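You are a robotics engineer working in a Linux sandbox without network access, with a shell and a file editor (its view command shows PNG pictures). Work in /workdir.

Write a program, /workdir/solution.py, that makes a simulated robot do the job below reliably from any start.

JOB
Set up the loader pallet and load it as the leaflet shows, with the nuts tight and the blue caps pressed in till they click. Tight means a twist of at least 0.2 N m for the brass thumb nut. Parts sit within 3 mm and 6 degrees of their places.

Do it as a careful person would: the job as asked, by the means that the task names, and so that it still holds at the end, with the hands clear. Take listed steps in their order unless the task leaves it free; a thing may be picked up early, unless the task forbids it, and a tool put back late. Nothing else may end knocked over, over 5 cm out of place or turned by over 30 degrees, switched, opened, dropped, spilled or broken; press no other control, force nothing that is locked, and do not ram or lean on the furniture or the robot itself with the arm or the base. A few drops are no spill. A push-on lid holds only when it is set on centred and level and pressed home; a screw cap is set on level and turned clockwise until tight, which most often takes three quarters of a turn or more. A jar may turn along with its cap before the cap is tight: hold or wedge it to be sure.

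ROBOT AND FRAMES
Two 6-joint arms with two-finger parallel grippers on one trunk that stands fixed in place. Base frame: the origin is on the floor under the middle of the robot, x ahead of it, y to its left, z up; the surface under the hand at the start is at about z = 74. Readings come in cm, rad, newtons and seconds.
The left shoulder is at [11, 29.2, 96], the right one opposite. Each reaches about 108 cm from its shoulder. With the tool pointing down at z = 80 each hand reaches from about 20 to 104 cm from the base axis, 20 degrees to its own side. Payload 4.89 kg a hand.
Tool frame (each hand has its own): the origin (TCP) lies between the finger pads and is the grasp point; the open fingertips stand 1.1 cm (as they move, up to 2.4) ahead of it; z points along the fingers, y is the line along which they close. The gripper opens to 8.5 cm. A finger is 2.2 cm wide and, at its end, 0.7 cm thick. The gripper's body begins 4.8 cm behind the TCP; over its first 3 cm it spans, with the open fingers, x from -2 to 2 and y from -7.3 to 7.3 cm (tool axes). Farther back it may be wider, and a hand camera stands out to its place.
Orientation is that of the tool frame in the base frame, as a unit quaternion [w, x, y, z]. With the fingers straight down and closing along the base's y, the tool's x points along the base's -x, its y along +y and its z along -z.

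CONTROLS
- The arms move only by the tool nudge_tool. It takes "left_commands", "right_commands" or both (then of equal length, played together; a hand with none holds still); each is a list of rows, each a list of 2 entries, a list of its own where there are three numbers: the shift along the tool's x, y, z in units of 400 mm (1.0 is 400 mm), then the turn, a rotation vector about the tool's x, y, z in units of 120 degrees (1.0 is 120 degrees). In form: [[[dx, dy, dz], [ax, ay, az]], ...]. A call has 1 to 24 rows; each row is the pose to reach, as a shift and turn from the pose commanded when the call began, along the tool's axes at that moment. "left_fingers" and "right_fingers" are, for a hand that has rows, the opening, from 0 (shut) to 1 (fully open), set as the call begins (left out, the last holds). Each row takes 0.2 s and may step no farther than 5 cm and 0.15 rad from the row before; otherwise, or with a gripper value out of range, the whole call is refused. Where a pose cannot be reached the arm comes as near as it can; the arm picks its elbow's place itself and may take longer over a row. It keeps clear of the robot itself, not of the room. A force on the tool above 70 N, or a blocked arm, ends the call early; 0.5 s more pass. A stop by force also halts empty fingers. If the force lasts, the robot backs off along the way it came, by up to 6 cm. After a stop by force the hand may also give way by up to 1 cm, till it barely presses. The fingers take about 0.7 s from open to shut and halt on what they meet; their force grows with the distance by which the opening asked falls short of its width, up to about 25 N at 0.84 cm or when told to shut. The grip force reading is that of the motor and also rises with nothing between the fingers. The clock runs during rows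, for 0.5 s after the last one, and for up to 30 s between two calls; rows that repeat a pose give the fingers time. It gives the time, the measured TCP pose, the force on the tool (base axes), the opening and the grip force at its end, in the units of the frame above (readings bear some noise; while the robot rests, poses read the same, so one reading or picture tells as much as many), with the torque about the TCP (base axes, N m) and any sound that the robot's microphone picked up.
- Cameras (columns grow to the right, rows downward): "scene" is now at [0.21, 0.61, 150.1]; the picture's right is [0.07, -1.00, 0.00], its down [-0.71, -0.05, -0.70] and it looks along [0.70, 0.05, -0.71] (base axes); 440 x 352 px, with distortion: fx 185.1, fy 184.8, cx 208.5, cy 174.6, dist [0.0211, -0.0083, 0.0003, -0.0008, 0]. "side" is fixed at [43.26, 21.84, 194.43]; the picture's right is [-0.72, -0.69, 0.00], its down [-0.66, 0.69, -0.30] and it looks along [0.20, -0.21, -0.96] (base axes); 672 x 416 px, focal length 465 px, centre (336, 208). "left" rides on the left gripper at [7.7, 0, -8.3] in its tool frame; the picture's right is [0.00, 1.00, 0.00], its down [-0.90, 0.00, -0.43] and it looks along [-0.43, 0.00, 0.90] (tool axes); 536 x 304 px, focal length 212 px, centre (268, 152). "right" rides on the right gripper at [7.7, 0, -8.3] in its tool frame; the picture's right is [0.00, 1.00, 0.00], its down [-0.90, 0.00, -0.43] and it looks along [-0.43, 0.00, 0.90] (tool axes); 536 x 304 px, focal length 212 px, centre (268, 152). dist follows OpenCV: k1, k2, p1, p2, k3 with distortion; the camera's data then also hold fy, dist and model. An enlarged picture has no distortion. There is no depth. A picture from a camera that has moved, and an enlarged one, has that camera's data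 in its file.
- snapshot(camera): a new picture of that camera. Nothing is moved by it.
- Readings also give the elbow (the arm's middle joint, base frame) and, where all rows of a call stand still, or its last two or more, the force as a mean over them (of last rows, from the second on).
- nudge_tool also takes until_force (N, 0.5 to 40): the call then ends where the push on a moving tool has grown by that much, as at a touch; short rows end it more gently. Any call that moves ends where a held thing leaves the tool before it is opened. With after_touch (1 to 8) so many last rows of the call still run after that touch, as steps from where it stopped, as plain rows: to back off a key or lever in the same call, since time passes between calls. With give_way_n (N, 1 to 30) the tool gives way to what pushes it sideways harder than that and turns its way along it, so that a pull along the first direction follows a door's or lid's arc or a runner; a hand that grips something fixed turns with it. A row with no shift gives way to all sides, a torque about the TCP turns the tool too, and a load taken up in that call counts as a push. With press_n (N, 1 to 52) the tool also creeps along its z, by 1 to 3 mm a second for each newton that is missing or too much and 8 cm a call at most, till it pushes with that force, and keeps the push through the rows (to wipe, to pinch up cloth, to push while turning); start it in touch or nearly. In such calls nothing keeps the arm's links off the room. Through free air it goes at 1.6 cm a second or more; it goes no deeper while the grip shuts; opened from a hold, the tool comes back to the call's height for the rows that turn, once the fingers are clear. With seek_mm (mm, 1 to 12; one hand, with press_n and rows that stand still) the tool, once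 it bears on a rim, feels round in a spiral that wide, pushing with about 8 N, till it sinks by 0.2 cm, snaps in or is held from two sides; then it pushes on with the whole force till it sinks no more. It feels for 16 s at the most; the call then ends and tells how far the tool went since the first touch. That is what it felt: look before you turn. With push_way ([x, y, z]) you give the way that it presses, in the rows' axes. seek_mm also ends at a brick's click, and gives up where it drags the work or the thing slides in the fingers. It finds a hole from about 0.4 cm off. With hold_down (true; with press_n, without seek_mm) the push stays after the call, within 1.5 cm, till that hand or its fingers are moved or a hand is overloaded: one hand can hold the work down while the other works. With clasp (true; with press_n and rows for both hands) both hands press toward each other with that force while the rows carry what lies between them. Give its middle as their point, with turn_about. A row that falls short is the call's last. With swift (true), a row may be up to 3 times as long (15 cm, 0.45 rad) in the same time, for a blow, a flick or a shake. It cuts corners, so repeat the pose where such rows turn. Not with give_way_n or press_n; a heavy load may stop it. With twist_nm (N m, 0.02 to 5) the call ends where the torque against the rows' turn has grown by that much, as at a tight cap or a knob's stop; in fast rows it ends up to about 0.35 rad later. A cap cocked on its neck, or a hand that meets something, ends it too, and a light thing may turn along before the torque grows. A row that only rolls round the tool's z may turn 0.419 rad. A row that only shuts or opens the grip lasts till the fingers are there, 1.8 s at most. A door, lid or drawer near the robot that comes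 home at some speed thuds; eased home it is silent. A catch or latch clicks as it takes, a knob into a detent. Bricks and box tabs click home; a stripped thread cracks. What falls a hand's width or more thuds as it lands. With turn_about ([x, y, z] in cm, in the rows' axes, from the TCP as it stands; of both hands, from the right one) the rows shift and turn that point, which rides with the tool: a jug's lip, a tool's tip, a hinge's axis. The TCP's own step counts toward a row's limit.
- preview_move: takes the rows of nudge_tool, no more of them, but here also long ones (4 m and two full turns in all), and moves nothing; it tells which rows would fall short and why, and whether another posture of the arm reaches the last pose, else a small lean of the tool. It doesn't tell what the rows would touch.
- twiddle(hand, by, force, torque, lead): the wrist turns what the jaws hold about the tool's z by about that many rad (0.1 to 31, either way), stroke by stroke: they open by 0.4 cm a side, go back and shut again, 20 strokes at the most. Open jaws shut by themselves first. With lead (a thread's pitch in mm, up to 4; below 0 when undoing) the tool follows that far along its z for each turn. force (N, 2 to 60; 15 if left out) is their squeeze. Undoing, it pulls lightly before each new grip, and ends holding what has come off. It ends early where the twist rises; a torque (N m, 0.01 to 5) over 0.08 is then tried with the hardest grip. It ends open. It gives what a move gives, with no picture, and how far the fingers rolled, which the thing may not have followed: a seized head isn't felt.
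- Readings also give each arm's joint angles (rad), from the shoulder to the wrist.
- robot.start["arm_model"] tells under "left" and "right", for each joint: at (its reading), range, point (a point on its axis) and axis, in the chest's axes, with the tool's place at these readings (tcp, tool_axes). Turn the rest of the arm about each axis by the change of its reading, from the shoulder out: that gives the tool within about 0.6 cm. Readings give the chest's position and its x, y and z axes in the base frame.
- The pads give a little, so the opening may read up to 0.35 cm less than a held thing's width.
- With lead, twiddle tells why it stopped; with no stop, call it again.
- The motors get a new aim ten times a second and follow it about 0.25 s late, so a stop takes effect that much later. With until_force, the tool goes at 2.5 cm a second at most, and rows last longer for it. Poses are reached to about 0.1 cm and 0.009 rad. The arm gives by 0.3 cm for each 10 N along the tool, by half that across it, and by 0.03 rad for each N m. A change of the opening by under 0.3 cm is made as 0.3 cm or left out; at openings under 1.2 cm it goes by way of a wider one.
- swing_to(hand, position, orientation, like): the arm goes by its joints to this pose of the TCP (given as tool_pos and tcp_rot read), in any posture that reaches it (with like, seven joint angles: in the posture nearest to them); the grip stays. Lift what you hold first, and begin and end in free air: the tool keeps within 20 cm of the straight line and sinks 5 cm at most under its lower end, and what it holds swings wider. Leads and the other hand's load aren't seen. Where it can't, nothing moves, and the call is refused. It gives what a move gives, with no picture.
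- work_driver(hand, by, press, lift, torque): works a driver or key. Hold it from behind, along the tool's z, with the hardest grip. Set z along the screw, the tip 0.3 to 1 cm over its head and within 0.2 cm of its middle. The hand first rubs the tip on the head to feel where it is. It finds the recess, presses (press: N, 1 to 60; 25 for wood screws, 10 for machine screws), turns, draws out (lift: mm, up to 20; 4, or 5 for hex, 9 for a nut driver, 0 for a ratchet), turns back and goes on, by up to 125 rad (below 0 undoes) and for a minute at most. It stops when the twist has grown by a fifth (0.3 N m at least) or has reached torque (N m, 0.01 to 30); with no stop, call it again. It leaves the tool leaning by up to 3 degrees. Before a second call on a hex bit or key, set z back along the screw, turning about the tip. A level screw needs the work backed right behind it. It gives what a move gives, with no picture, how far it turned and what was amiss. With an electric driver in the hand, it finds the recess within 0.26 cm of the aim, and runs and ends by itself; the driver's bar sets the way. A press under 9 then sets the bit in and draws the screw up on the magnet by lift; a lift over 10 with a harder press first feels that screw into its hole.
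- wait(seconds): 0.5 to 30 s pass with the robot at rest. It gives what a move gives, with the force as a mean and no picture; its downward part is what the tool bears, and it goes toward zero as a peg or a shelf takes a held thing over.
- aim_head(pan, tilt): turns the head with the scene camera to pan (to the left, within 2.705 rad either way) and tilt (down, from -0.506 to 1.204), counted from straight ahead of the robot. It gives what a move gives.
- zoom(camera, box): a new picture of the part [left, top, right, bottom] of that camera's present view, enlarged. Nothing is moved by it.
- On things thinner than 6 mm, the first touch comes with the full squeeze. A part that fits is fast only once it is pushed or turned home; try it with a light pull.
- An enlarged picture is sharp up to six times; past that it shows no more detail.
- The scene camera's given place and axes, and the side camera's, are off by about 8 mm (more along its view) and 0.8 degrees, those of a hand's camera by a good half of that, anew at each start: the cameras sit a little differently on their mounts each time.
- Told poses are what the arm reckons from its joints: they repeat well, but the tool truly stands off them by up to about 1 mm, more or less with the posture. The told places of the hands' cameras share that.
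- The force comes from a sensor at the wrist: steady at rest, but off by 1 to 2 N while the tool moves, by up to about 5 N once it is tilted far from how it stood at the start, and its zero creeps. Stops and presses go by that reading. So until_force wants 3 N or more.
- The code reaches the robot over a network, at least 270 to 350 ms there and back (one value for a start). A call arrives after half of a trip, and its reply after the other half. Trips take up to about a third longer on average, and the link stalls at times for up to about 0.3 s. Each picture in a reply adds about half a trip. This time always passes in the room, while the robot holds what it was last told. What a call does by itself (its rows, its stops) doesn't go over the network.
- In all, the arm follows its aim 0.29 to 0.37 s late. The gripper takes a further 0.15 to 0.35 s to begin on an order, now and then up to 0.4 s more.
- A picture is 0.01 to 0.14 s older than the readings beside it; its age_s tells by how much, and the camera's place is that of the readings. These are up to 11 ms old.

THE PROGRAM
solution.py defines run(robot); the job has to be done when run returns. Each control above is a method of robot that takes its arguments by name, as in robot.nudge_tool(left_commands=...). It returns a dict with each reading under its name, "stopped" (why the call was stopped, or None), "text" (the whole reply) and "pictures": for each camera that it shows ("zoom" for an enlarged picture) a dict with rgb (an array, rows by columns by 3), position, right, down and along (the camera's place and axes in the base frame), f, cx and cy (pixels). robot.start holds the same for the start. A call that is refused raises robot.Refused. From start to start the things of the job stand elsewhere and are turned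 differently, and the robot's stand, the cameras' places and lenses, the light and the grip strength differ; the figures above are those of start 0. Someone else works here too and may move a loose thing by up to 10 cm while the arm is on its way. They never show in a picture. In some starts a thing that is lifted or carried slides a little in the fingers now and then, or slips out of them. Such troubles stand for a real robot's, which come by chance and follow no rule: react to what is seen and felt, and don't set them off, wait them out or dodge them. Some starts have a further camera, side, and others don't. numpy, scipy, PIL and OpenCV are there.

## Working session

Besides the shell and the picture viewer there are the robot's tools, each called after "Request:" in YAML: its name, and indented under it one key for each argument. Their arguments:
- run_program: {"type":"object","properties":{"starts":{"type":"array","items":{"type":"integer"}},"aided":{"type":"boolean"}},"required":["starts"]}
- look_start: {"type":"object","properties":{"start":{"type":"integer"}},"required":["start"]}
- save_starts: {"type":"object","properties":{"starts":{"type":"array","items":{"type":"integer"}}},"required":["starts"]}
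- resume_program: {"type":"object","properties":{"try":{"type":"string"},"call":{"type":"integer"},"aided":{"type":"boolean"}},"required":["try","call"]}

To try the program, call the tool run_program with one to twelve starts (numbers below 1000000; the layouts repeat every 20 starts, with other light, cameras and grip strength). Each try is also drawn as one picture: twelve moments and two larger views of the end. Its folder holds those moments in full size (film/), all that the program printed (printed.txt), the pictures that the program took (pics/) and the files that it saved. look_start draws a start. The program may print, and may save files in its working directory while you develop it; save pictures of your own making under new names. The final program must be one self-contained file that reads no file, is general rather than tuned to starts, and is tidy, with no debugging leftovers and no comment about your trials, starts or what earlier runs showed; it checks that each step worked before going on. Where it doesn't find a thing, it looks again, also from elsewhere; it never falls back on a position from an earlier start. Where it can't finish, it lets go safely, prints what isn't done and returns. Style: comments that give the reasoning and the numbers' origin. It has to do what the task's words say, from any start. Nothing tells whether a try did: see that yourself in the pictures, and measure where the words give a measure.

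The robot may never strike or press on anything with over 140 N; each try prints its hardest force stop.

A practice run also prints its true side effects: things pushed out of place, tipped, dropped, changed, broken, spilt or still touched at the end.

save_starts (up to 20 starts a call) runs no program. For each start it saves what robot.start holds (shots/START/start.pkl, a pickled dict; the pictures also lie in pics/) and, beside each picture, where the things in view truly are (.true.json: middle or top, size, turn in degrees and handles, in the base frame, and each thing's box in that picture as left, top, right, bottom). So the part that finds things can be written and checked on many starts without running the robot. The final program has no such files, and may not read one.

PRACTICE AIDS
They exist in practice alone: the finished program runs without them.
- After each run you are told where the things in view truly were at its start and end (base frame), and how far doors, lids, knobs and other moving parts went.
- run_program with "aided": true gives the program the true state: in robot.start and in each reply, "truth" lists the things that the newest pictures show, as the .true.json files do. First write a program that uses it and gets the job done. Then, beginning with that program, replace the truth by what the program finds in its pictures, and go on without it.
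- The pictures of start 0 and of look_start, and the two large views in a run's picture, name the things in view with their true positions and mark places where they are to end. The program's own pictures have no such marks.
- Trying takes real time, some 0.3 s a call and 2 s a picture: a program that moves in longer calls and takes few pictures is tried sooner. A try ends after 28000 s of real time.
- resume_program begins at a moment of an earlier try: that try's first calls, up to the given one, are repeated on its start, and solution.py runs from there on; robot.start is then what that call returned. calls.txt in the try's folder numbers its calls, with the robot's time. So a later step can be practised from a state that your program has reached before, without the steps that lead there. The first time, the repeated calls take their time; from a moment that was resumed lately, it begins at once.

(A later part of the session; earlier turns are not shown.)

```bash
cd /workdir; cat src/f_planning.py
```

```text
# ---------------------------------------------------------------- planning

# The width between the pads, and how low the fingertips go over the part's underside.
GRIPS = {'spacer': (2.0, 0.3), 'nut': (2.7, 0.45), 'cap': (1.4, 1.55), 'hub': (3.2, 4.5), 'blank': (3.3, 4.6),
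         'marker': (0.4, 3.4), 'plate': (1.2, 0.85)}
# A fallen part is taken across a round band: its width, and from where to where it runs on the part.
# The widest is best, as it lies round the part's middle and stands out farthest from the table.
BANDS = {'spacer': [(2.0, 0.1, 1.4)], 'nut': [(2.7, 0.55, 1.5)], 'cap': [(2.95, 1.12, 1.4), (1.4, 1.8, 2.9)],
         'hub': [(6.6, 2.6, 3.3), (3.2, 4.2, 6.8), (4.6, 0.2, 2.2)], 'marker': [(2.4, 0.7, 2.3)],
         'blank': [(6.7, 2.65, 3.5), (3.3, 4.3, 6.9), (4.6, 0.2, 2.2)]}
# A leaning tool reaches farther and gets by the leaflet; upright is best.
TILTS = np.radians([0, 11, -11, 22, -22, 34, -34, 45, -45])
STEEPEST_AT_SITE = {'nut': 0.15, 'cap': 0.4, 'plate': 0.4}
MOST_LEAN = 0.97      # beyond this the gripper's housing comes too near the table
FIRST_STROKE = 3.2    # the turn that a nut gets on its stud before it is let go
LEAST_GAP = 0.2


class Site:
    """A place on the pallet.  The part slides in by depth; the mark is what to aim by."""

    def __init__(self, kind, pose, depth, mark):
        self.kind, self.pose, self.depth, self.mark = kind, pose, depth, mark
        self.thing, self.fault = None, None

    def seats(self, pose):
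        """Whether a part at this pose sits here.  The limits allow for the camera's errors."""
        ends = np.outer([-1, 1], (STUD_X, 0, 0)) if self.kind == 'plate' else [(0, 0, 0)]
        errors = invert(self.pose) @ pose @ symmetries(self.kind)
        turns = angle_between(errors, np.eye(4)) if self.kind == 'marker' else tilt_of(errors)
        return np.any((length(apply(errors, ends) - ends).max(1) < 0.45) & (turns < 0.1))


def lay_out(pallet):
    """All sites, in the leaflet's order."""
    def at(x, y, z=0.0):
        return pallet @ frame((x, y, z))

    top = SPACER_HIGH + PLATE_THICK
    rows = {y: Thing('plate', at(0, y, SPACER_HIGH)) for y in (ROW_Y, -ROW_Y)}
    return ([Site('spacer', at(x, y), STUD_HIGH, Thing('stud', at(x, y))) for x, y in STUDS]
            + [Site('plate', rows[y].pose, STUD_HIGH - SPACER_HIGH, Thing('spaced pallet', pallet)) for y in rows]
            + [Site('nut', at(x, y, top), STUD_HIGH - top, Thing('stud tip', at(x, y))) for x, y in STUDS]
            + [Site('hub', at(x, ROW_Y), top, rows[ROW_Y]) for x in POCKETS_X]
            + [Site('cap', at(x, ROW_Y, HUB_HIGH - CAP_PLUG), CAP_PLUG, Thing('hub', at(x, ROW_Y))) for x in POCKETS_X]
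            + [Site('blank', at(x, -ROW_Y), top, rows[-ROW_Y]) for x in POCKETS_X]
            + [Site('marker', at(RING_X, 0), RING_HIGH, Thing('socket', at(RING_X, 0)))])


def symmetries(kind):
    return spin(np.arange(0, 2 * np.pi - 0.01, np.pi if kind in ('plate', 'marker') else np.pi / 12))


def ideal_hold(kind, tilt):
    """An upright part's pose in the tool frame.  The pads' lowest corner keeps its height at any tilt."""
    width, floor = GRIPS[kind]
    tip = (0.7 * np.sin(tilt), 0, floor + PAD_HALF * abs(np.sin(tilt)))
    tool = frame(tip) @ lean(tilt) @ frame((0, 0, -fingertip(width)))
    if kind == 'plate':
        # By a post, closing toward the plate's middle: its weight can't twist it in the pads then.
        tool = frame((*POST, 0)) @ spin(np.arctan2(POST[1], POST[0]) + np.pi / 2) @ tool
    return invert(tool)


def lean_of(tools):
    return np.pi - tilt_of(tools)


def keeps_above(tools, width, level):
    """Whether the fingertips stay 0.15 cm above a level, and the gripper's body 1.03 cm."""
    boxes = hand_boxes(width)
    fingers, body = (apply(tools, corners_of(part))[..., 2].min(-1) - level for part in (boxes[:6], boxes[6:]))
    return (fingers > 0.15) & (body > 1.03) & (lean_of(tools) < MOST_LEAN)


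def releases(kind, hold, width, present, margin=0.0):
    """The attitudes in which a held part can be let go on the level 0, the most upright first.

    A part falls upright from well inside the tilt at which it would tip over (0.4 rad for the
    marker, 0.6 for a hub, 0.8 for a nut).  Else it is laid on its side, or as it is at present.
    """
    shape, across = SHAPES[kind], invert(hold)[:3, 1]
    tilts = [0.17, 0.35, 0.5][:{'marker': 1, 'spacer': 3, 'nut': 3}.get(kind, 2)] + [1.15, 1.57, 1.83]
    turns = [0] + [sign * tilt for tilt in tilts for sign in (1, -1) if kind != 'plate']
    for pose in [*frame(turn=np.outer(turns, across)), present]:
        pose = frame(-spot(pose, shape.middle)) @ pose
        pose = raised(pose, shape.low[2] - apply(pose, shape.skin)[:, 2].min())
        if keeps_above(pose @ invert(hold), width, margin):
            yield pose


def band_holds(thing):
    """The holds for a fallen part as (effort, hold, width), the best first.

    The fingers close level and lean toward the part's top; leaning the other way then stands it up.
    A ring that has rolled against something may have to be taken by its faces instead.
    """
    shape, axis, points = thing.shape, thing.pose[:3, 2], thing.points
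    bands = [(0, *band) for band in BANDS[thing.kind]]
    if thing.kind in ('spacer', 'nut') and abs(axis[2]) < 0.25:
        bands.append((np.pi / 2, shape.high[2], shape.middle[2], shape.middle[2]))
    tips = lattice(span(0.9, 0.3), [0], np.arange(0, 1.3, 0.2))    # where the fingertips may be from the band's middle
    holds = []
    for rank, side, tilt in itertools.product(range(len(bands)), (0, np.pi), span(MOST_LEAN, 0.12)):
        turn, width, *ends = bands[rank]
        band = apply(thing.pose, np.outer(np.linspace(*ends, 5), UP))
        aim = frame(band[2]) @ spin(np.arctan2(axis[1], axis[0]) + turn + side) @ lean(tilt)
        # The bite is how far inside the pads' border the band lies, on average.
        x, _, z = np.moveaxis(tips[:, None] - apply(invert(aim), band), -1, 0)
        bites = np.clip(np.minimum(PAD_HALF - np.abs(x), z), 0, 0.7).mean(1)
        tools, found = aim @ frame(tips - fingertip(width) * UP), []
        bites *= keeps_above(tools, width, points[:, 2].min() + 0.05)
        for index in np.argsort(-bites, kind='stable')[:min(np.sum(bites > 0.15), 12)]:
            hold = invert(tools[index]) @ thing.pose
            if box_distance(apply(hold, shape.skin), hand_boxes(width + 0.3)).min() > 0.05:
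                # The true hold comes out a millimetre off, and has to do for the release too.
                end = next(releases(thing.kind, hold, width, thing.pose, 0.15), thing.pose)
                leans = tilt ** 2 + lean_of(end @ invert(hold)) ** 2
                effort = tilt_of(end) + 2 * (tilt_of(end) > 0.6) + 0.6 * leans + 0.15 / bites[index] + rank
                found.append((effort, hold, width))
        holds += sorted(found, key=lambda each: each[0])[:1]
    return sorted(holds, key=lambda each: each[0])


class Stance:
    """How a hand takes a part or puts it down: the part's pose as it is held, and the fingers' opening."""

    def __init__(self, cost=np.inf, arm=None, hold=None, width=None, target=None, pose=None, opening=None):
        self.cost, self.arm, self.hold, self.width = cost, arm, hold, width
        self.target, self.pose, self.opening = target, pose, opening

    def __bool__(self):
        return bool(np.isfinite(self.cost))

    @property
    def tool(self):
        return self.pose @ invert(self.hold)


def cheapest(stances):
    return min(stances, key=lambda stance: stance.cost, default=Stance())


class Planner:
    def __init__(self, bench, arms):
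        self.bench, self.arms = bench, arms
        self.failed = []    # tool poses at which something went wrong

    def hemmed_in(self, target, without):
        """Whether loose things are in the way of a part that goes straight down to a site, or up from the table."""
        shape = SHAPES[target.kind]
        if isinstance(target, Site):
            skin, start = shape.skin, 0
            if target.kind == 'plate':    # its pockets and the gap beneath it have to be clear as well
                skin, start = np.vstack([skin, lattice(span(11.5, 0.5), span(3.5, 0.5), [0])]), -SPACER_HIGH
        else:
            # The part is shrunk, since a neighbour that only touches it doesn't hold it down.
            skin, start = shape.middle + (shape.skin - shape.middle) * (1 - 1.1 / (shape.high - shape.low)), 0.9
        others = [other.points for other in self.bench.loose() if other not in without]
        column = np.vstack([apply(target.pose, skin) + height * UP for height in np.arange(start, 7, 0.6)])
        return bool(others) and cKDTree(np.vstack(others)).query(column, distance_upper_bound=0.32)[0].min() < 1

    def stance(self, arm, hold, width, target, without=()):
        """The best way for a hand with this hold to be at a thing or a site."""
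        kind, at_site, without = target.kind, isinstance(target, Site), [target, *without]
        depth, fitted = target.depth if at_site else 0, at_site or self.bench.on_stud(target)
        poses = target.pose @ symmetries(kind)
        tools = poses @ invert(hold)
        usable = arm.reaches(tools) & arm.reaches(raised(tools, depth + 1 if at_site else 2))
        usable &= lean_of(tools) < (STEEPEST_AT_SITE.get(kind, 0.9) if fitted else 1.1)
        usable &= (np.abs(tools[:, 2, 1]) < 0.15) | (kind == 'plate')    # the fingers close level
        if not usable.any() or self.hemmed_in(target, without):
            return Stance()
        poses, tools = poses[usable], tools[usable]
        spare, rolls, _, _ = arm.posture(tools)
        points = self.bench.obstacles(without)
        points = points[length(points[:, :2] - target.pose[:2, 3]) < 45]
        closed = np.minimum(*(arm.clearance(raised(tools, h), width, points) for h in (0, 3)))
        # The camera should see the place, the wrist shouldn't turn for nothing, and a second try should differ.
        top = spot(target.pose, SHAPES[kind].middle) + (SHAPES[kind].middle[2] + depth) * UP
        costs = 0.6 * obstruction(points, top, (raised(tools, 7) @ CAMERA_MOUNT)[:, :3, 3])
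        costs += 0.03 * np.abs(rolls - arm.posture(arm.aim)[1]) + lean_of(tools) - lean_of(tools).min()
        costs += 0.1 * np.maximum(1 - spare, 0) + 0.01 * max(0, -arm.side * target.pose[1, 3])
        for tool in self.failed:
            costs += 0.4 * (length(tools[:, :3, 3] - tool[:3, 3]) < 3) * (angle_between(tools, tool) < 0.4)
        stances = []
        for play in (0.9, 0.5):
            opening = width + 2 * play
            gaps = np.minimum(closed, arm.clearance(tools, opening, points))
            if fitted and kind == 'nut':
                # The hand spins all the way round there, clockwise, which lowers the last joint's angle.
                gaps = np.where(rolls > FIRST_STROKE - ROLL_LIMIT + 0.1, gaps.min(), -1)
            total = np.where(gaps > LEAST_GAP, costs + 2 * np.maximum(0.9 - gaps, 0) + (0.9 - play), np.inf)
            stances.append(Stance(total.min(), arm, hold, width, target, poses[total.argmin()], opening))
        return cheapest(stances)

    def likewise(self, stance, target, without=()):
        """The same hand with the same hold at another target."""
        return self.stance(stance.arm, stance.hold, stance.width, target, without)

    def loaded(self, arm, target):
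        """A hand with what it holds at a target."""
        return self.stance(arm, arm.hold, arm.opening, target)

    def stances(self, targets, tilt, without=()):
        """For a tilt, all the ways in which a hand can be at one of the upright targets, best first."""
        found = [self.stance(arm, ideal_hold(target.kind, tilt), GRIPS[target.kind][0], target, without)
                 for target, arm in itertools.product(targets, self.arms) if not is_fallen(target)]
        return sorted(filter(None, found), key=lambda stance: stance.cost)

    def righting(self, thing, holds, without=()):
        """The best way to take a fallen part by one of the holds."""
        best = Stance()
        for (effort, hold, width), arm in itertools.product(holds, self.arms):
            if effort > best.cost:
                break
            take = self.stance(arm, hold, width, thing, without)
            take.cost += effort
            best = cheapest([best, take])
        return best

    def first(self, targets, without=()):
        """A way to be at one of the targets, with the least tilt."""
        for tilt in TILTS:
            for stance in self.stances(targets, tilt, without):
                return stance
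        return cheapest(self.righting(thing, band_holds(thing), without) for thing in targets if is_fallen(thing))

    def direct(self, things, sites):
        """The best way to take one of the things so that the same hand can bring it to one of the sites."""
        best, best_cost = Stance(), np.inf
        for tilt in TILTS:
            leaning = 2 * abs(tilt)
            if best_cost < leaning + 0.2 or abs(tilt) > STEEPEST_AT_SITE.get(sites[0].kind, 1):
                break
            for take in self.stances(things, tilt):
                if take.cost + leaning < best_cost:
                    cost = take.cost + leaning + min(self.likewise(take, site, [take.target]).cost for site in sites)
                    if cost < best_cost:
                        best, best_cost = take, cost
        return best

    def free_spots(self, thing, attitude, near):
        """Yields the thing as it would lie in that attitude on free spots, the roomy and near ones first.

        Small parts want bare table.  A plate may also lie on the pallet or a rest, as at the start.
        """
        bench, ground, kind = self.bench, self.bench.ground, thing.kind
        on_pallet = bench.over_pallet(ground.points, 1.6)
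        surface = ndimage.median_filter(bench.surface, 3)
        taken = (surface != BARE) | on_pallet
        heights = np.select([bench.over_pallet(ground.points), surface == WOOD], [PALLET_THICK, REST_HIGH], 0)
        if kind == 'plate':
            taken &= ~on_pallet & ~ndimage.binary_dilation(surface == WOOD, iterations=4)
        # The thing's old place counts as taken, as something may lie beneath it.
        fittings = bench.pallet.points[bench.pallet.points[:, 2] > bench.pallet.pose[2, 3] + 0.3]
        taken[ground.cells(np.vstack([fittings] + [t.points for t in [thing, *bench.things, *bench.furniture]]))] = True
        room = ndimage.distance_transform_edt(np.pad(~taken, 1))[1:-1, 1:-1] * ground.step

        places = at_height(ground.points[::3, ::3][room[::3, ::3] > 3], TABLE_Z)
        tilted = tilt_of(attitude) > 0.05
        yaws = np.arange(18 if tilted or kind in ('plate', 'marker') else 1) * (1 + tilted) * np.pi / 18
        poses = (frame(places)[:, None] @ spin(yaws)).reshape(-1, 4, 4)
        hull = cv2.convexHull(apply(attitude, thing.shape.skin)[:, :2].astype(np.float32))
        outline = along_loop(cv2.approxPolyDP(hull, 0.2, True)[:, 0], 1.5)[0]
        cells = ground.cells(apply(poses, at_height(outline, 0)))
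        gaps = room[cells].min(1)
        merits = np.minimum(gaps, 5) - 0.04 * length(poses[:, :2, 3] - near[:2]) - 2 * heights[cells].std(1)
        order = np.argsort(-merits)[gaps[np.argsort(-merits)] > 1.0]
        # The best ones lie close together, so the rest are thinned out to get round the table.
        for index in np.r_[order[:300], order[300::11][:700]]:
            yield Thing(kind, raised(poses[index] @ attitude, heights[cells[0][index], cells[1][index]].max()))

    def resting_place(self, arm, sites):
        """How to set the held part down, if possible so that it can go on from there: to its site, or upright."""
        thing = arm.held
        put = self.first([site for site in sites if site.kind == thing.kind])
        # A part that sits too deep in the fingers can't touch the table, and has to fall the last bit.
        ways = (raised(pose, fall) for fall in (0, 0.6, 1.2, 1.8)
                for pose in releases(thing.kind, arm.hold, arm.opening, arm.load.pose, -fall))
        for attitude in ways:
            holds = band_holds(Thing(thing.kind, attitude)) if tilt_of(attitude) > 0.6 else []
            fallback = Stance()
            for place in self.free_spots(thing, attitude, (put.pose if put else thing.pose)[:3, 3]):
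                stance = self.loaded(arm, place)
                if stance.cost < 1.5:
                    fallback = fallback or stance
                    if holds:
                        can_go_on = self.righting(place, holds[:8]).cost < holds[0][0] + 1
                    else:
                        height = place.points[:, 2].min() - place.shape.low[2]
                        upright = frame((*place.pose[:2, 3], height), yaw_of(place.pose) * UP)
                        can_go_on = not put or self.likewise(put, Thing(thing.kind, upright)).cost < 1.5
                    if can_go_on:
                        return stance
            if fallback:
                return fallback
        return self.loaded(arm, thing)    # back to where it came from

    def culprit(self, targets, spared=()):
        """A way to take a loose thing that is in the way of one of the targets, or of such a thing."""
        for target in targets:
            tree = cKDTree(Thing(target.kind, target.pose).points)
            others = [other for other in self.bench.loose() if other not in (target, *spared)]
            others = sorted(others, key=lambda other: tree.query(other.points)[0].min())[:7]
            if not self.first([target], others):
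                continue
            for other in others[::-1]:    # the farthest first: which ones may stay?
                if self.first([target], [rest for rest in others if rest is not other]):
                    others.remove(other)
            take = self.first(others) or self.culprit(others, [target, *spared])
            if take:
                return take
        return Stance()
```

```bash
cd /workdir; cat src/e_finding.py
```

```text
# ----------------------------------------------------------- finding parts

# The circles (height, radius) by which an upright round part is first noticed.
CIRCLES = {'hub': [(3.4, 3.3), (7.25, 1.6), (7.25, 1.05)],
           'cap': [(1.5, 1.48), (2.9, 0.69)],
           'nut': [(1.5, 1.36), (1.5, 0.46)],
           'spacer': [(1.5, 1.0), (1.5, 0.47)]}
# Bounds on warmth, greenness and brightness, as logarithms against the table's.
# Brass that glares is nearly white, so there the size has to decide.
COLOURS = {'hub': [(-0.2, 0.35), (-0.1, 0.1), (-0.25, 9)],
           'blank': [(-0.1, 0.4), (-0.1, 0.1), (-9, -0.25)],
           'cap': [(-9, -0.35), (-9, 9), (-9, 9)],
           'nut': [(0.0, 9), (-0.01, 9), (-9, 9)],
           'spacer': [(-0.2, 0.32), (-0.08, 0.08), (-0.5, 9)],
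           'marker': [(0.55, 9), (0.1, 9), (-9, 9)],
           'plate': [(-0.2, 0.5), (-0.1, 0.1), (-0.3, 9)]}
# The least agreement of a part's edges; chance matches stay some 0.1 below.
SURE = {'hub': 0.5, 'blank': 0.5, 'cap': 0.45, 'nut': 0.65, 'spacer': 0.58, 'marker': 0.45, 'plate': 0.68}
IDENTIFIED = 0.42    # the same in a close look, where a right fit gives 0.5 to 0.85
LEVEL = [0.5, 0.5, FIXED, FIXED, FIXED, 0.15]    # spreads of a part that stands upright
FREE = [0.7, 0.7, 0.7, 0.12, 0.12, 0.12]         # and of one that may lie anyhow


def settle(views, kind, pose, reach=0.4):
    """Fits a part that stands on the table or the pallet.  The plates may lie askew."""
    return refine(views, SHAPES[kind], pose, FREE if kind == 'plate' else LEVEL, reach)


def crossing(eyes, points):
    """Where the lines from the eyes through the points meet; near those points if they hardly cross."""
    rays = unit(points - eyes)
    weights = 1.005 * np.eye(3) - rays[:, :, None] * rays[:, None]
    return np.linalg.solve(weights.sum(0), np.einsum('vij,vj->i', weights, points))


def identify(views, kind, point, reach, ignored):
    """How a part lies whose middle is within reach of the point, and how well the views agree with that."""
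    shape, eyes, guesses = SHAPES[kind], np.array([view.eye for view in views]), []
    step = 0.11 * shape.size
    traces = [Traces(view, point, 0.8 * step, ignored) for view in views]
    for attitude, yaws in attitudes(kind):
        turns = []
        for turn in spin(yaws) @ attitude:
            # The height is not known yet, so each view places the part by itself.
            tried = shifts(frame(point) @ turn, reach, step)
            poses, scores = zip(*(each.search(shape, tried, step) for each in traces))
            turns.append((sum(scores), frame(crossing(eyes, spot(np.array(poses), shape.middle))) @ turn))
        guesses.append(max(turns, key=lambda guess: guess[0]))
    guesses.sort(key=lambda guess: -guess[0])
    fits = [refine(views, shape, pose, FREE, 2.5 * step) for _, pose in guesses[:13]]
    overall, weakest = np.array([[view.evidence(shape, pose) for view in views] for pose in fits]).T
    best = overall.mean(0).argmax()
    return fits[best], min(overall[:, best].mean(), weakest[:, best].max())


def bedded(kind, pose, level):
    """The pose, set square and on the level where it is about so."""
    shape, excess = SHAPES[kind], wrap(4 * tilt_of(pose)) / 4    # over a whole number of right angles
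    if abs(excess) < 0.13:
        pose = varied(pose, np.r_[0, 0, 0, excess * unit(np.cross(pose[:3, 2], UP))], shape.middle)
    gap = apply(pose, shape.skin)[:, 2].min() - level
    return raised(pose, -gap) if abs(gap) < 0.45 else pose


class Survey:
    """One hand-camera view, laid out on the table, and what it tells about the bench."""

    STEEPEST = 0.85   # beyond this slant the parts hide one another too much

    def __init__(self, view, bench):
        self.view, self.bench = view, bench
        blocking = [apply(view.tool, corners_of([box])) for box in view.fingers]
        blocking += [thing.points for thing in bench.furniture]
        self.usable = ~view.mask(blocking, view.focal / 50)
        if view.arm.held:
            self.usable &= ~view.arm.load.mask(view, 0.4)
        self.pixel = (view.eye[2] - TABLE_Z) / view.focal
        cells = bench.ground.at(TABLE_Z)
        self.cells = view.within(self.usable, cells) & (view.slant(cells) < self.STEEPEST)
        bare = cells[self.cells & ~bench.over_pallet(cells, 2) & view.within(self.uncovered(), cells)]
        # Each picture has its own exposure and cast, so colours count against the table's.
        self.table = np.median(sample(view.image, view.project(bare)), 0) if len(bare) > 60 else None

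    def uncovered(self, without=(), margin=0.0, kinds=SHAPES):
        """The usable part of the picture that no known thing takes up."""
        things = [thing for thing in self.bench.things if thing not in without and thing.kind in kinds]
        fittings = [apply(self.bench.pallet.pose @ solid.pose, solid.skin()) for solid in PALLET_FITTINGS]
        return self.usable & ~np.any([self.view.mask(fittings, 0)] + [t.mask(self.view, margin) for t in things], 0)

    def ground(self, step):
        seen = self.bench.ground.points[self.cells]
        return Ground(seen.min(0) - 2, seen.max(0) + 2, step)

    def contrast(self, colours):
        """Warmth, greenness and brightness against the table's."""
        brightness = np.log((colours.mean(-1, keepdims=True) + 6) / (self.table.mean() + 6))
        return np.concatenate([tints(colours) - tints(self.table), brightness], -1)

    def has_colour(self, kind, colours):
        low, high = np.transpose(COLOURS[kind])
        return np.all((colours > low) & (colours < high), -1)

    def looks_like(self, kind, pose):
        shape = SHAPES[kind]
        points = apply(pose, shape.skin[shape.skin[:, 2] > 0.45 * np.percentile(shape.skin[:, 2], 80)])
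        colours = sample(self.view.image, self.view.project(points[self.view.within(self.usable, points)]))
        return len(colours) > 5 and self.has_colour(kind, np.median(self.contrast(colours), 0))

    def plates(self):
        ground, z = self.ground(0.3), TABLE_Z + REST_HIGH
        field = ground.field(self.view, z + PLATE_THICK, 0.4, self.usable)
        scores, yaws = ground.match_turning(field, PLATE_BODY.rim, PLATE_BODY.rim_directions, np.arange(0, np.pi, 0.06))
        for cell in ground.peaks(scores, 0.33, 5)[:3]:
            flat = frame((*ground.points[cell], z), yaws[cell] * UP)
            tilts = [flat @ frame(turn=(0, tilt, 0)) for tilt in (0, -0.13, 0.13)]
            fits = [settle([self.view], 'plate', pose, 1.3) for pose in tilts]
            yield 'plate', max(fits, key=lambda pose: self.view.score(SHAPES['plate'], pose))

    def round_parts(self):
        ground = self.ground(float(np.clip(self.pixel, 0.08, 0.15)))
        level = self.bench.level(ground.points)
        fields = {z: ground.field(self.view, level + z, 0.1, self.usable) for z in (1.5, 2.9, 3.4, 7.25)}
        for kind, circles in CIRCLES.items():
            each = np.array([ground.match(fields[z], ring_of(r, 48), ring_of(1, 48)) for z, r in circles])
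            for cell in ground.peaks(each.mean(0) * (each.min(0) > 0.25), 0.55, 1.0)[:12]:
                pose = frame((*ground.points[cell], level[cell]))
                yield 'blank' if kind == 'hub' and self.looks_like('blank', pose) else kind, pose

    def markers(self):
        """The marker shows no full circle, so it is sought round each yellow patch."""
        ground, shape = self.ground(0.3), SHAPES['marker']
        yellow = self.has_colour('marker', self.contrast(ground.picture(self.view, TABLE_Z + 3)[0]))
        yellow &= self.view.within(self.uncovered(margin=0.2, kinds=['nut']), ground.at(TABLE_Z + 3))
        labels, count = ndimage.label(yellow)
        for points in (ground.points[labels == n + 1] for n in range(count)):
            if 3 < len(points) * ground.step ** 2 < 45:
                middle = points.mean(0)
                pose = frame((*middle, self.bench.level(middle)))
                tries = [self.view.search(shape, shifts(turned, 1.2, 0.2), 0.25)
                         for turned in pose @ spin(np.arange(0, np.pi, 0.2))]
                yield 'marker', max(tries, key=lambda found: found[1])[0]

    def strays(self, kind):
        """Points where an unknown patch of a part's colour and size lies, each with how much of the part it makes."""
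        if self.table is None or kind == 'plate':
            return []
        shape, ground = SHAPES[kind], self.ground(0.12)
        points = ground.at(0) + (self.bench.level(ground.points) + 0.8 * shape.radius)[..., None] * UP
        colours = self.contrast(ground.picture(self.view, points[..., 2])[0])
        warmth, green, brightness = np.moveaxis(colours, -1, 0)
        table = (np.abs(warmth) < 0.13) & (brightness > -0.6) & (brightness < 0.17)
        pallet = self.bench.over_pallet(points, 1.5) & (np.abs(warmth) < 0.09) & (brightness < 0)
        wood = (warmth > 0.35) & (green < 0.12)
        # On the plates and the pallet's lettering only a coloured part shows.
        lettering = self.view.mask([apply(self.bench.pallet.pose, at_height(strip, 0)) for strip in LETTERING], 1)
        bright = ~self.view.within(self.uncovered(margin=0.2, kinds=['plate']) & ~lettering, points)
        bright &= (kind in ('spacer', 'hub')) | ((green < 0.1) & (warmth > -0.35))
        unknown = self.view.within(self.uncovered(margin=0.2, kinds=COUNTS.keys() - {'plate'}), points)
        unknown &= ~(table | pallet | wood | bright)
        # Opening by 0.6 cm takes off the known things' fringes.
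        labels, count = ndimage.label(ndimage.binary_opening(unknown, np.ones((5, 5))))
        border = ndimage.binary_dilation(~self.view.within(self.usable, points), iterations=2)
        found = []
        for patch in (labels == n + 1 for n in range(count)):
            extent = 2 * length(points[patch] - points[patch].mean(0)).max()
            share = patch.sum() * ground.step ** 2 / (2 * shape.size) ** 2
            if share > 0.1 and extent < 3.5 * shape.size and self.has_colour(kind, np.median(colours[patch], 0)):
                # A patch that is cut off may be the rim of something larger.
                found.append((points[patch].mean(0), share * (0.4 if border[patch].any() else 1)))
        return found

    def quality(self, thing, share):
        return self.view.detail(thing.middle) * np.cos(self.view.slant(thing.middle)) ** 2 * share ** 2

    def in_plain_sight(self, thing, without=()):
        """Whether most of the thing lies in the picture, with nothing known in front of it."""
        taller = thing.points[:, 2].max() - 0.3
        lower = [other for other in self.bench.things if other.points[:, 2].max() < taller]
        clear = self.view.within(self.uncovered([thing, *without, *lower]), thing.points)
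        return clear.mean() > 0.7 and self.view.slant(thing.middle) < self.STEEPEST

    def enter(self, kind, pose):
        """Checks a candidate and enters it on the bench; gives the thing that it is, or None."""
        view, things = self.view, self.bench.things
        thing = Thing(kind, pose)
        rivals = [other for other in things if other.collides(thing)]
        used_up = sum(other.placed and other.kind == kind for other in things) == COUNTS[kind]
        if used_up or any(other.placed for other in rivals) or not self.looks_like(kind, pose):
            return None
        of_like_size = [other for other in rivals if other.shape.radius < 1.5 * thing.shape.radius]
        if kind != 'plate' and not self.in_plain_sight(thing, of_like_size):
            return None
        thing.pose = settle([view], kind, pose)
        score, share = view.score(thing.shape, thing.pose)
        thing.quality = self.quality(thing, share)
        if score < SURE[kind] or share < 0.6:
            return None
        for other in rivals:
            better = score > view.score(other.shape, other.pose)[0] + 0.1
            if other.kind == kind:
                moved = better and cKDTree(other.points).query(thing.points)[0].max() > 0.8
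                # Only a close look tells how a fallen part lies; this one may not undo that.
                if (moved or thing.quality > other.quality) and (kind == 'plate' or self.bench.stands_plainly(other)):
                    other.pose, other.quality = thing.pose, thing.quality
                return other
            if not better:
                return None
        things[:] = [other for other in things if other not in rivals] + [thing]
        return thing

    def update(self):
        """Brings the bench up to date."""
        if self.table is None:
            return
        seen = [self.enter(*found) for finder in (self.plates, self.round_parts, self.markers) for found in finder()]
        for thing in self.bench.loose():
            if thing not in seen and self.in_plain_sight(thing):
                pose = settle([self.view], thing.kind, thing.pose)
                score = self.view.score(thing.shape, pose)[0]
                if is_fallen(thing):    # its bright faces may mirror the dark pallet
                    present = score > 0.25
                else:
                    present = score > 0.7 * SURE[thing.kind] and self.looks_like(thing.kind, pose)
                if not present:
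                    self.bench.things.remove(thing)
        self.map_surface()

    def map_surface(self):
        ground, z = self.bench.ground, TABLE_Z + REST_HIGH / 2
        warmth, green, brightness = np.moveaxis(self.contrast(ground.picture(self.view, z)[0]), -1, 0)
        # Shadows are soft and keep the table's tint; a part's edge is a step.
        step = ndimage.morphological_gradient(brightness, 3)
        bare = (np.abs(warmth) < 0.13) & (np.abs(brightness) < 0.6) & (step < 0.2)
        wood = (warmth > 0.35) & (ndimage.maximum_filter(green, 3) < 0.12)    # the fringe of a yellow part is brown
        cells = ndimage.binary_erosion(self.view.within(self.uncovered(margin=0.2), ground.at(z)), np.ones((3, 3)))
        cells &= (self.view.slant(ground.at(z)) < 0.65) & ~self.bench.over_pallet(ground.points, 0.8)
        self.bench.surface[cells] = np.select([bare, wood], [BARE, WOOD], OTHER)[cells]
```

```bash
cd /workdir; n=$(grep -n 'MISAIM cap \[ 0.18' runs/023_start48/moves.txt | cut -d: -f1); sed -n "$((n-8)),$((n+22))p" runs/023_start48/moves.txt | cut -c1-420; for s in 46 51 59; do echo == $s; grep -e SHIFT -e MISAIM -e 'INSERT cap' -e PRINT runs/023_start$s/moves.txt; done
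```

```text
1185.9 r follow<travel<hover rows 9 op 3.2  -> [65.95, -48.08, 88.15] err [-0.04, 0.04, -0.05] roll -1.51 lean 0 F [0.8, 0.4, 0.5] Mz -0.01 w 3.24  
1192.6 r feel<pick<step rows 21 op None {'until_force': 4.0} -> [66.09, -48.14, 77.99] err [0.06, -0.01, -0.0] roll -1.51 lean 0 F [1.0, 0.4, 0.7] Mz 0.01 w 3.24  
1194.6 r grip<pick<step rows 2 op 0  -> [66.08, -48.14, 78.0] err [0.05, -0.01, 0.01] roll -1.51 lean 0 F [0.9, 0.8, 1.2] Mz 0.01 w 1.40  
1196.2 r follow<rise<pick rows 3 op None  -> [66.06, -48.13, 80.96] err [0.03, 0.0, -0.03] roll -1.51 lean 0 F [0.9, 0.8, 0.6] Mz -0.03 w 1.40  
   # STEP cap view 86 cpu 103
1201.0 r follow<travel<hover rows 14 op None  -> [83.57, -9.17, 90.0] err [0.07, -0.12, 0.12] roll -1.50 lean 0 F [0.3, 0.2, 0.3] Mz -0.01 w 1.40  
   # HOLD 086_place cap [-0.03  0.02  0.    0.    0.   -0.  ] [0.57 0.64]
   # SITE 086_place hub [ 0.03  0.01 -0.   -0.   -0.   -0.  ] 
   # MISAIM cap [ 0.18 -0.03]
1205.5 r feel<insert<place rows 7 op None {'until_force': 4.0} -> [83.66, -8.98, 86.86] err [-0.02, 0.07, -0.02] roll -1.51 lean 0 F [1.0, 0.1, 0.5] Mz -0.01 w 1.40  
1207.6 r feel<insert<place rows 9 op None {'until_force': 5.0} -> [83.64, -8.99, 86.28] err [-0.04, 0.06, 1.06] roll -1.51 lean 0 F [0.0, -0.2, 1.4] Mz -0.01 w 1.40 stopped in row 6 (right hand): the force on the tool changed by as much as was asked; the commanded pose now l 
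1210.2 r press<insert<place rows 8 op None {'press_n': 10} -> [83.57, -9.02, 85.9] err [-0.07, -0.03, -0.38] roll -1.51 lean 0 F [0.8, 0.8, -0.2] Mz -0.02 w 1.40  
1228.0 r press<insert<place rows 5 op None {'press_n': 8, 'seek_mm': 4} -> [82.98, -9.17, 85.29] err [-0.59, -0.15, -0.61] roll -1.48 lean 1 F [5.4, -0.1, 8.8] Mz 0.01 w 1.36  the right tool went since the first touch: [-0.62, -0.15, -0.02]
   # INSERT cap gap -0.08 True xy [-0.64 -0.12]
1230.6 r press<click_in<place rows 8 op None {'press_n': 28} -> [83.15, -9.13, 85.15] err [0.17, 0.04, -0.14] roll -1.48 lean 1 F [5.7, -2.8, 26.9] Mz -0.02 w 1.36  heard: snap
1233.2 r grip<let_go<place rows 2 op 3.2  -> [83.15, -9.14, 85.16] err [0.0, -0.01, 0.01] roll -1.48 lean 1 F [0.5, 0.2, 0.7] Mz 0.01 w 3.24  
1234.8 r follow<rise<place rows 3 op None  -> [82.76, -9.06, 86.49] err [-0.39, 0.07, -1.66] roll -1.48 lean 0 F [0.6, 0.5, 0.7] Mz 0.00 w 3.24  
1236.5 r follow<travel<review rows 4 op None  -> [83.43, -9.05, 93.21] err [-0.04, -0.02, -0.05] roll -1.50 lean 0 F [0.5, 0.2, 0.3] Mz -0.03 w 3.24  
   # PLACED 087_review hub NONE [0.27 1.  ]
1240.4 r follow<travel<face rows 6 op 8.5  -> [80.44, -3.69, 92.87] err [0.06, -0.03, -0.02] roll -1.51 lean 34 F [-0.6, 1.0, 4.3] Mz 0.02 w 8.50  
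   # PLACED 088_confirm hub NONE [0.28 0.79]
   # PRINT a hub does not show at its site
   # STEP hub view 89 cpu 105
1244.4 r follow<travel<face rows 7 op 8.5  -> [84.88, -14.3, 94.44] err [-0.04, 0.04, 0.05] roll -1.43 lean 11 F [1.3, 0.6, -0.4] Mz 0.03 w 8.50  
1251.6 r follow<travel<face rows 10 op 8.5  -> [92.81, -11.72, 94.42] err [0.03, 0.07, 0.03] roll -2.80 lean 11 F [0.9, -0.3, 0.2] Mz 0.01 w 8.50  
   # STRAY 091_look hub [ 77.7 -34.2] 0.20 [84.2 -8.9] 0.26
1259.9 r follow<travel<face rows 14 op 8.5  -> [80.87, -5.66, 90.42] err [0.01, -0.06, -0.01] roll -1.17 lean 34 F [0.2, 0.6, 3.3] Mz -0.02 w 8.50  
1265.2 r follow<travel<face rows 19 op 8.5  -> [84.19, -10.86, 91.15] err [0.03, -0.0, 0.02] roll 1.45 lean 22 F [1.4, -0.4, -1.3] Mz 0.07 w 8.50  
   # IDENT 093_close_look hub at [84.16 -8.9  77.84] -> [83.24 -9.21 75.28] tilt 2 dir 124 score 0.60 cpu 7
1277.9 r follow<travel<face rows 22 op 8.5  -> [77.9, -34.83, 90.11] err [0.07, -0.02, 0.05] roll -1.28 lean 11 F [0.1, 0.7, 0.6] Mz -0.01 w 8.50  
1282.9 r follow<travel<face rows 18 op 8.5  -> [77.95, -33.7, 90.06] err [-0.03, -0.03, 0.0] roll 1.17 lean 11 F [1.5, -0.4, 0.1] Mz 0.04 w 8.50  
== 46
   # PRINT a nut was missed by the fingers
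   # SHIFT hub [ 83.4 -12. ] [ 0.   -0.03] 
   # SHIFT hub [83.4 -4. ] [ 0.06 -0.05] 
   # MISAIM hub [ 0.  -0.2]
   # SHIFT hub [83.4  4. ] [0.05 0.24] CENTRING
   # SHIFT hub [83.4  4. ] [0.01 0.03] 
   # MISAIM cap [-0.19 -0.07]
   # INSERT cap gap 0.01 True xy [0.18 0.1 ]
   # SHIFT cap [83.4 -4. ] [0.08 0.06] 
   # MISAIM cap [-0.12 -0.05]
   # INSERT cap gap -0.02 True xy [0.07 0.02]
   # SHIFT cap [ 83.4 -12. ] [0.03 0.02] 
   # MISAIM cap [0.22 0.08]
   # INSERT cap gap -0.03 True xy [-0.1  -0.16]
   # SHIFT cap [83.4  4. ] [-0.09  0.05] 
   # SHIFT blank [74.6  4. ] [0.03 0.07] 
   # MISAIM blank [0.  0.2]
   # SHIFT blank [74.6 -4. ] [-0.04 -0.13] 
   # MISAIM blank [ 0.  -0.2]
   # SHIFT blank [ 74.6 -12. ] [-0.05  0.16] 
   # PRINT done
== 51
   # PRINT a nut was missed by the fingers
   # MISAIM hub [ 0.  -0.2]
   # SHIFT hub [68.4 -4. ] [-0.06  0.16] CENTRING
   # SHIFT hub [68.4 -4. ] [-0.02 -0.02] 
   # MISAIM hub [0.  0.2]
   # SHIFT hub [ 68.5 -12. ] [-0.06 -0.16] 
   # SHIFT hub [68.4  4. ] [-0.    0.03] 
   # MISAIM cap [0.23 0.07]
   # INSERT cap gap -0.09 True xy [-0.18 -0.12]
   # SHIFT cap [68.4 -4. ] [-0.06  0.03] 
   # MISAIM cap [-0.08  0.18]
   # INSERT cap gap -0.08 True xy [ 0.05 -0.23]
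   # SHIFT cap [ 68.5 -12. ] [-0.02 -0.17] 
   # MISAIM cap [-0.14 -0.07]
   # INSERT cap gap -0.07 True xy [0.12 0.02]
   # SHIFT cap [68.4  4. ] [0.01 0.08] 
   # SHIFT blank [59.6  4. ] [-0.01  0.  ] 
   # SHIFT blank [59.6 -4. ] [-0.04  0.03] 
   # MISAIM blank [-0.2  0. ]
   # SHIFT blank [ 59.7 -12. ] [0.18 0.04] CENTRING
   # SHIFT blank [ 59.7 -12. ] [-0.02 -0.02] 
   # PRINT done
== 59
   # MISAIM hub [ 0.  -0.2]
   # SHIFT hub [ 68.4 -11.9] [-0.01  0.15] 
   # MISAIM hub [0.2 0. ]
   # SHIFT hub [68.4 -3.9] [-0.18 -0.  ] CENTRING
   # SHIFT hub [68.4 -3.9] [-0.06  0.03] 
   # SHIFT hub [68.4  4.1] [-0.06 -0.16] 
   # MISAIM cap [0.25 0.05]
   # INSERT cap gap -0.04 True xy [-0.16 -0.06]
   # SHIFT cap [ 68.4 -11.9] [-0.11  0.14] CENTRING
   # SHIFT cap [ 68.4 -11.9] [-0.05  0.03] 
   # MISAIM cap [-0.12 -0.17]
   # INSERT cap gap -0.05 True xy [0.29 0.2 ]
   # SHIFT cap [68.4 -3.9] [-0.08  0.04] 
   # MISAIM cap [-0.11  0.13]
   # INSERT cap gap -0.05 True xy [ 0.04 -0.08]
   # SHIFT cap [68.4  4.1] [ 0.01 -0.32] CENTRING
   # SHIFT cap [68.4  4.1] [ 0.03 -0.09] 
   # SHIFT blank [59.6  4.1] [0.01 0.  ] 
   # MISAIM blank [0.  0.2]
   # SHIFT blank [59.6 -3.9] [-0.08 -0.12] 
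   # SHIFT blank [ 59.6 -11.9] [-0.05  0.05] 
   # PRINT done
```

```bash
cd /workdir; cat src/c_motion.py
```

```text
# -------------------------------------------------------------------- arms

ROLL_LIMIT = 2.9      # the last joint ends at 3.05
ROW_SHIFT, ROW_TURN, ROW_ROLL, ROWS = 4.4, 0.14, 0.4, 24   # just inside what nudge_tool takes
WOBBLE = 0.05         # how far the tool comes to rest from the commanded pose
ACROSS = 33.0         # how far a hand may work on the other's side, where that one waits
SHUT = 0.15           # an opening under this holds nothing: the thinnest grip is 0.4
ROOMY = 3.0           # more clearance than this counts for nothing


def box_clearance(poses, boxes, points, under):
    """For each pose, the gap between the boxes and those points that are not well under them."""
    gaps, inverses = np.full(len(poses), ROOMY), invert(poses)
    for box in boxes:
        corners = apply(poses, corners_of([box]))
        lowest = corners[..., 2].min(1) - under
        low, high = corners.min((0, 1)) - ROOMY, corners.max((0, 1)) + ROOMY
        low[2] = lowest.min()
        near = points[np.all((points > low) & (points < high), 1)]
        if len(near):
            distances = box_distance(apply(inverses, near), [box])
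            gaps = np.minimum(gaps, np.where(near[:, 2] > lowest[:, None], distances, ROOMY).min(1))
        gaps[lowest < TABLE_Z] = -1
    return gaps


def straight(start, goal, shift=ROW_SHIFT, turn=ROW_TURN):
    """Rows from one pose to another, without the first."""
    change = np.r_[goal[:3, 3] - start[:3, 3], turn_of(goal @ invert(start))]
    count = int(max(length(change[:3]) / shift, length(change[3:]) / turn)) + 1
    return varied(start, np.outer(np.arange(1, count + 1) / count, change))


class Arm:
    """One arm: its reach, its moves and its camera."""

    def __init__(self, robot, name):
        self.robot, self.name, self.side = robot, name, 1 if name == 'left' else -1
        self.mount = CAMERA_MOUNT
        self.held, self.hold = None, None   # the thing in the fingers and its pose in the tool frame
        self.heard = ''
        self.read(robot.start)
        self.aim, self.doubt = self.pose, WOBBLE

        model, chest = robot.start['arm_model'][name], np.array(robot.start['chest position'])
        points, axes, tcp = np.array(model['point']), np.array(model['axis']), np.array(model['tcp'])
        self.shoulder = points[0] + chest
        self.upper, self.fore = (length(np.cross(points[a] - points[b], axes[1])) for a, b in ((3, 1), (4, 3)))
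        self.offset = (points[5] - points[0]) @ axes[1]
        self.link, self.hand = np.abs(axes[5:] @ (tcp - points[5]))

    def read(self, reply):
        w, x, y, z = reply[self.name + '_tcp_rot']
        self.pose = frame(reply[self.name + '_tool_pos'], Rotation.from_quat([x, y, z, w]).as_rotvec())
        self.opening = min(reply[self.name + '_width'], FULL_OPENING)
        self.force = np.array(reply[self.name + '_force'])
        self.twist = reply[self.name + '_moment'][2]
        self.heard += str(reply.get('heard', ''))
        return reply

    @property
    def load(self):
        """The held thing where it is now."""
        return Thing(self.held.kind, self.pose @ self.hold)

    def release(self):
        """Counts the held thing as held no more, and gives it."""
        thing, thing.pose, self.held = self.held, self.load.pose, None
        return thing

    def posture(self, poses):
        """For tool poses: the reach to spare, the last joint's angle, the arm's heading and points on the wrist."""
        along = poses[..., :3, 2]
        wrist = poses[..., :3, 3] - self.hand * along
        out = wrist - self.shoulder
        radius = np.maximum(length(out[..., :2]), abs(self.offset) + 1)
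        heading = np.arctan2(out[..., 1], out[..., 0]) - np.arcsin(self.offset / radius)
        across = spin(heading)[..., :3, 1]
        link = unit(np.cross(along, across))
        knee = wrist - self.link * link
        forearm_end = knee - self.offset * across
        # 0.4 cm short of straight keeps the elbow bent by 0.2 rad.
        spare = self.upper + self.fore - 0.4 - length(forearm_end - self.shoulder)
        roll = np.arctan2((np.cross(link, poses[..., :3, 0]) * along).sum(-1), -(link * poses[..., :3, 0]).sum(-1))
        return spare, roll, heading, np.stack([wrist, knee, forearm_end], -2)

    def reaches(self, poses):
        spare, roll, _, _ = self.posture(poses)
        return (spare > 0) & (np.abs(roll) < ROLL_LIMIT) & (self.side * poses[..., 1, 3] > -ACROSS)

    def drawn_in(self, poses):
        """The poses, moved toward the shoulder where they lie out of reach."""
        poses = poses.copy()
        for _ in range(3):
            spare, _, heading, _ = self.posture(poses)
            poses[..., :3, 3] += np.minimum(spare - 0.05, 0)[..., None] * spin(heading)[..., :3, 0]
        return poses

    def clearance(self, poses, opening, points, under=0.12):
        """For each pose, the gap between the points and the gripper or the wrist."""
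        boxes = hand_boxes(opening)
        gaps = np.minimum(box_clearance(poses, boxes[:6], points, under),
                          box_clearance(poses, boxes[6:], points, max(under, 1.0)) - 0.3)   # the body is known roughly
        joints = self.posture(poses)[3]
        tall = points[points[:, 2] > joints[..., 2].min() - 10]
        if len(tall):
            gaps = np.minimum(gaps, cKDTree(tall).query(joints)[0].min(-1) - 7)   # the housings' radius
        return np.minimum(gaps, joints[..., 2].min(-1) - 7 - TABLE_Z - 2)    # low clutter isn't mapped

    def sweep(self, start, goal):
        """Rows between two poses that turn the way round which the last joint allows."""
        yaws, leans = [], []
        for pose in (start, goal):
            axis = np.cross(UP, -pose[:3, 2])
            leans.append(unit(axis) * np.arccos(np.clip(-pose[2, 2], -1, 1)))
            _, roll, heading, _ = self.posture(pose)
            yaws.append(heading + roll + wrap(yaw_of(frame(turn=-leans[-1]) @ pose @ DOWN) - heading - roll))
        turn = np.hypot(yaws[1] - yaws[0], 1.2 * length(leans[1] - leans[0]))
        count = int(max(length(goal[:3, 3] - start[:3, 3]) / ROW_SHIFT, turn / ROW_TURN)) + 1
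        position, yaw, tilt = (np.linspace(*ends, count + 1)[1:] for ends in ((start[:3, 3], goal[:3, 3]), yaws, leans))
        return frame(position, tilt) @ spin(yaw) @ DOWN

    def send(self, poses, opening=None, **options):
        """One call of nudge_tool.  Rows count from the commanded pose, so that is kept track of."""
        steps = invert(self.aim) @ np.array(poses)
        rows = np.stack([steps[:, :3, 3] / 40, turn_of(steps) / np.radians(120)], 1).tolist()
        if opening is not None:
            options[self.name + '_fingers'] = float(np.clip(opening / FULL_OPENING, 0, 1))
        reply = self.read(self.robot.nudge_tool(**{self.name + '_commands': rows}, **options))
        self.aim = poses[-1]
        if reply['stopped'] or 'press_n' in options:
            self.aim, self.doubt = self.pose, 2 * WOBBLE
        if self.held and self.opening < SHUT:
            raise Lost(self.release(), 'has left the fingers')
        return reply

    def follow(self, poses, opening=None):
        """Moves through free air along the poses; tells whether the tool got to the last one."""
        rows = []
        for start, goal in zip([self.aim, *poses], poses):
            rows.extend(straight(start, goal, 4.8, 0.147))
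        way = length(np.diff([row[:3, 3] for row in [self.aim, *rows]], axis=0)).sum()
        for part in np.array_split(rows, (len(rows) - 1) // ROWS + 1):
            reply = self.send(part, opening)
            if reply['stopped']:
                raise Trouble(f'the {self.name} arm was stopped: {reply["stopped"]}')
        # The commanded pose is not told.  Its estimate drifts with the way gone, as
        # orientations read to 0.002 rad only, and each reading pulls it back.
        error = np.r_[self.pose[:3, 3] - self.aim[:3, 3], turn_of(self.pose @ invert(self.aim))]
        arrived = length(error[:3]) < 0.4
        self.doubt = np.hypot(self.doubt, 0.001 * way + 0.01) if arrived else 1.0
        gain = self.doubt ** 2 / (self.doubt ** 2 + WOBBLE ** 2)
        self.aim, self.doubt = varied(self.aim, gain * error), self.doubt * np.sqrt(1 - gain)
        return arrived

    def glide(self, goal, opening=None, shift=ROW_SHIFT):
        for _ in range(3):
            if self.follow(straight(self.aim, goal, shift), opening):
                return
        raise Trouble(f'the {self.name} arm does not get to its pose')

    def feel(self, goal, force, step):
        """Goes straight up or down to the goal, or to a touch; tells whether it touched.

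        A stop comes 0.3 s late, so short rows make it gentle.
        """
        height = self.aim[2, 3] - goal[2, 3]
        count = int(np.clip(abs(height) / step + 1, 1, ROWS))
        rows = raised(goal, np.linspace(height, 0, count + 1)[1:])
        return bool(self.send(self.drawn_in(rows), until_force=force)['stopped'])

    def press(self, force, rows=5, **options):
        """Presses straight down, however the tool leans."""
        return self.send([self.aim] * rows, press_n=force, push_way=(-self.aim[2, :3]).tolist(), **options)

    def rise(self, height):
        self.follow(straight(self.aim, self.drawn_in(raised(self.aim, height)), 1.2))

    def grip(self, opening):
        """Sets the fingers; a row that stands still lasts till they are there."""
        return self.send([self.aim] * 2, opening)

    def view(self, points=None, zoom=1.0):
        """A picture from the hand's camera, enlarged by zoom or till the points just fit in."""
        picture = self.robot.start['pictures'][self.name]
        size = np.array(picture['rgb'].shape[1::-1])
        if points is not None:
            inside = apply(invert(self.pose @ self.mount), np.reshape(points, (-1, 3)))
            pixels = size / 2 + picture['f'] * inside[:, :2] / np.maximum(inside[:, 2:], 1)
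            zoom = min(zoom, *(size / (np.ptp(pixels, axis=0) + 30)))
        if zoom < 1.1:
            return View(self.robot.snapshot(camera=self.name)['pictures'][self.name], self)
        half = size / zoom / 2
        middle = np.clip((pixels.min(0) + pixels.max(0)) / 2, half, size - half)
        box = np.round(np.r_[middle - half, middle + half]).astype(int).tolist()
        return View(self.robot.zoom(camera=self.name, box=box)['pictures']['zoom'], self)
```

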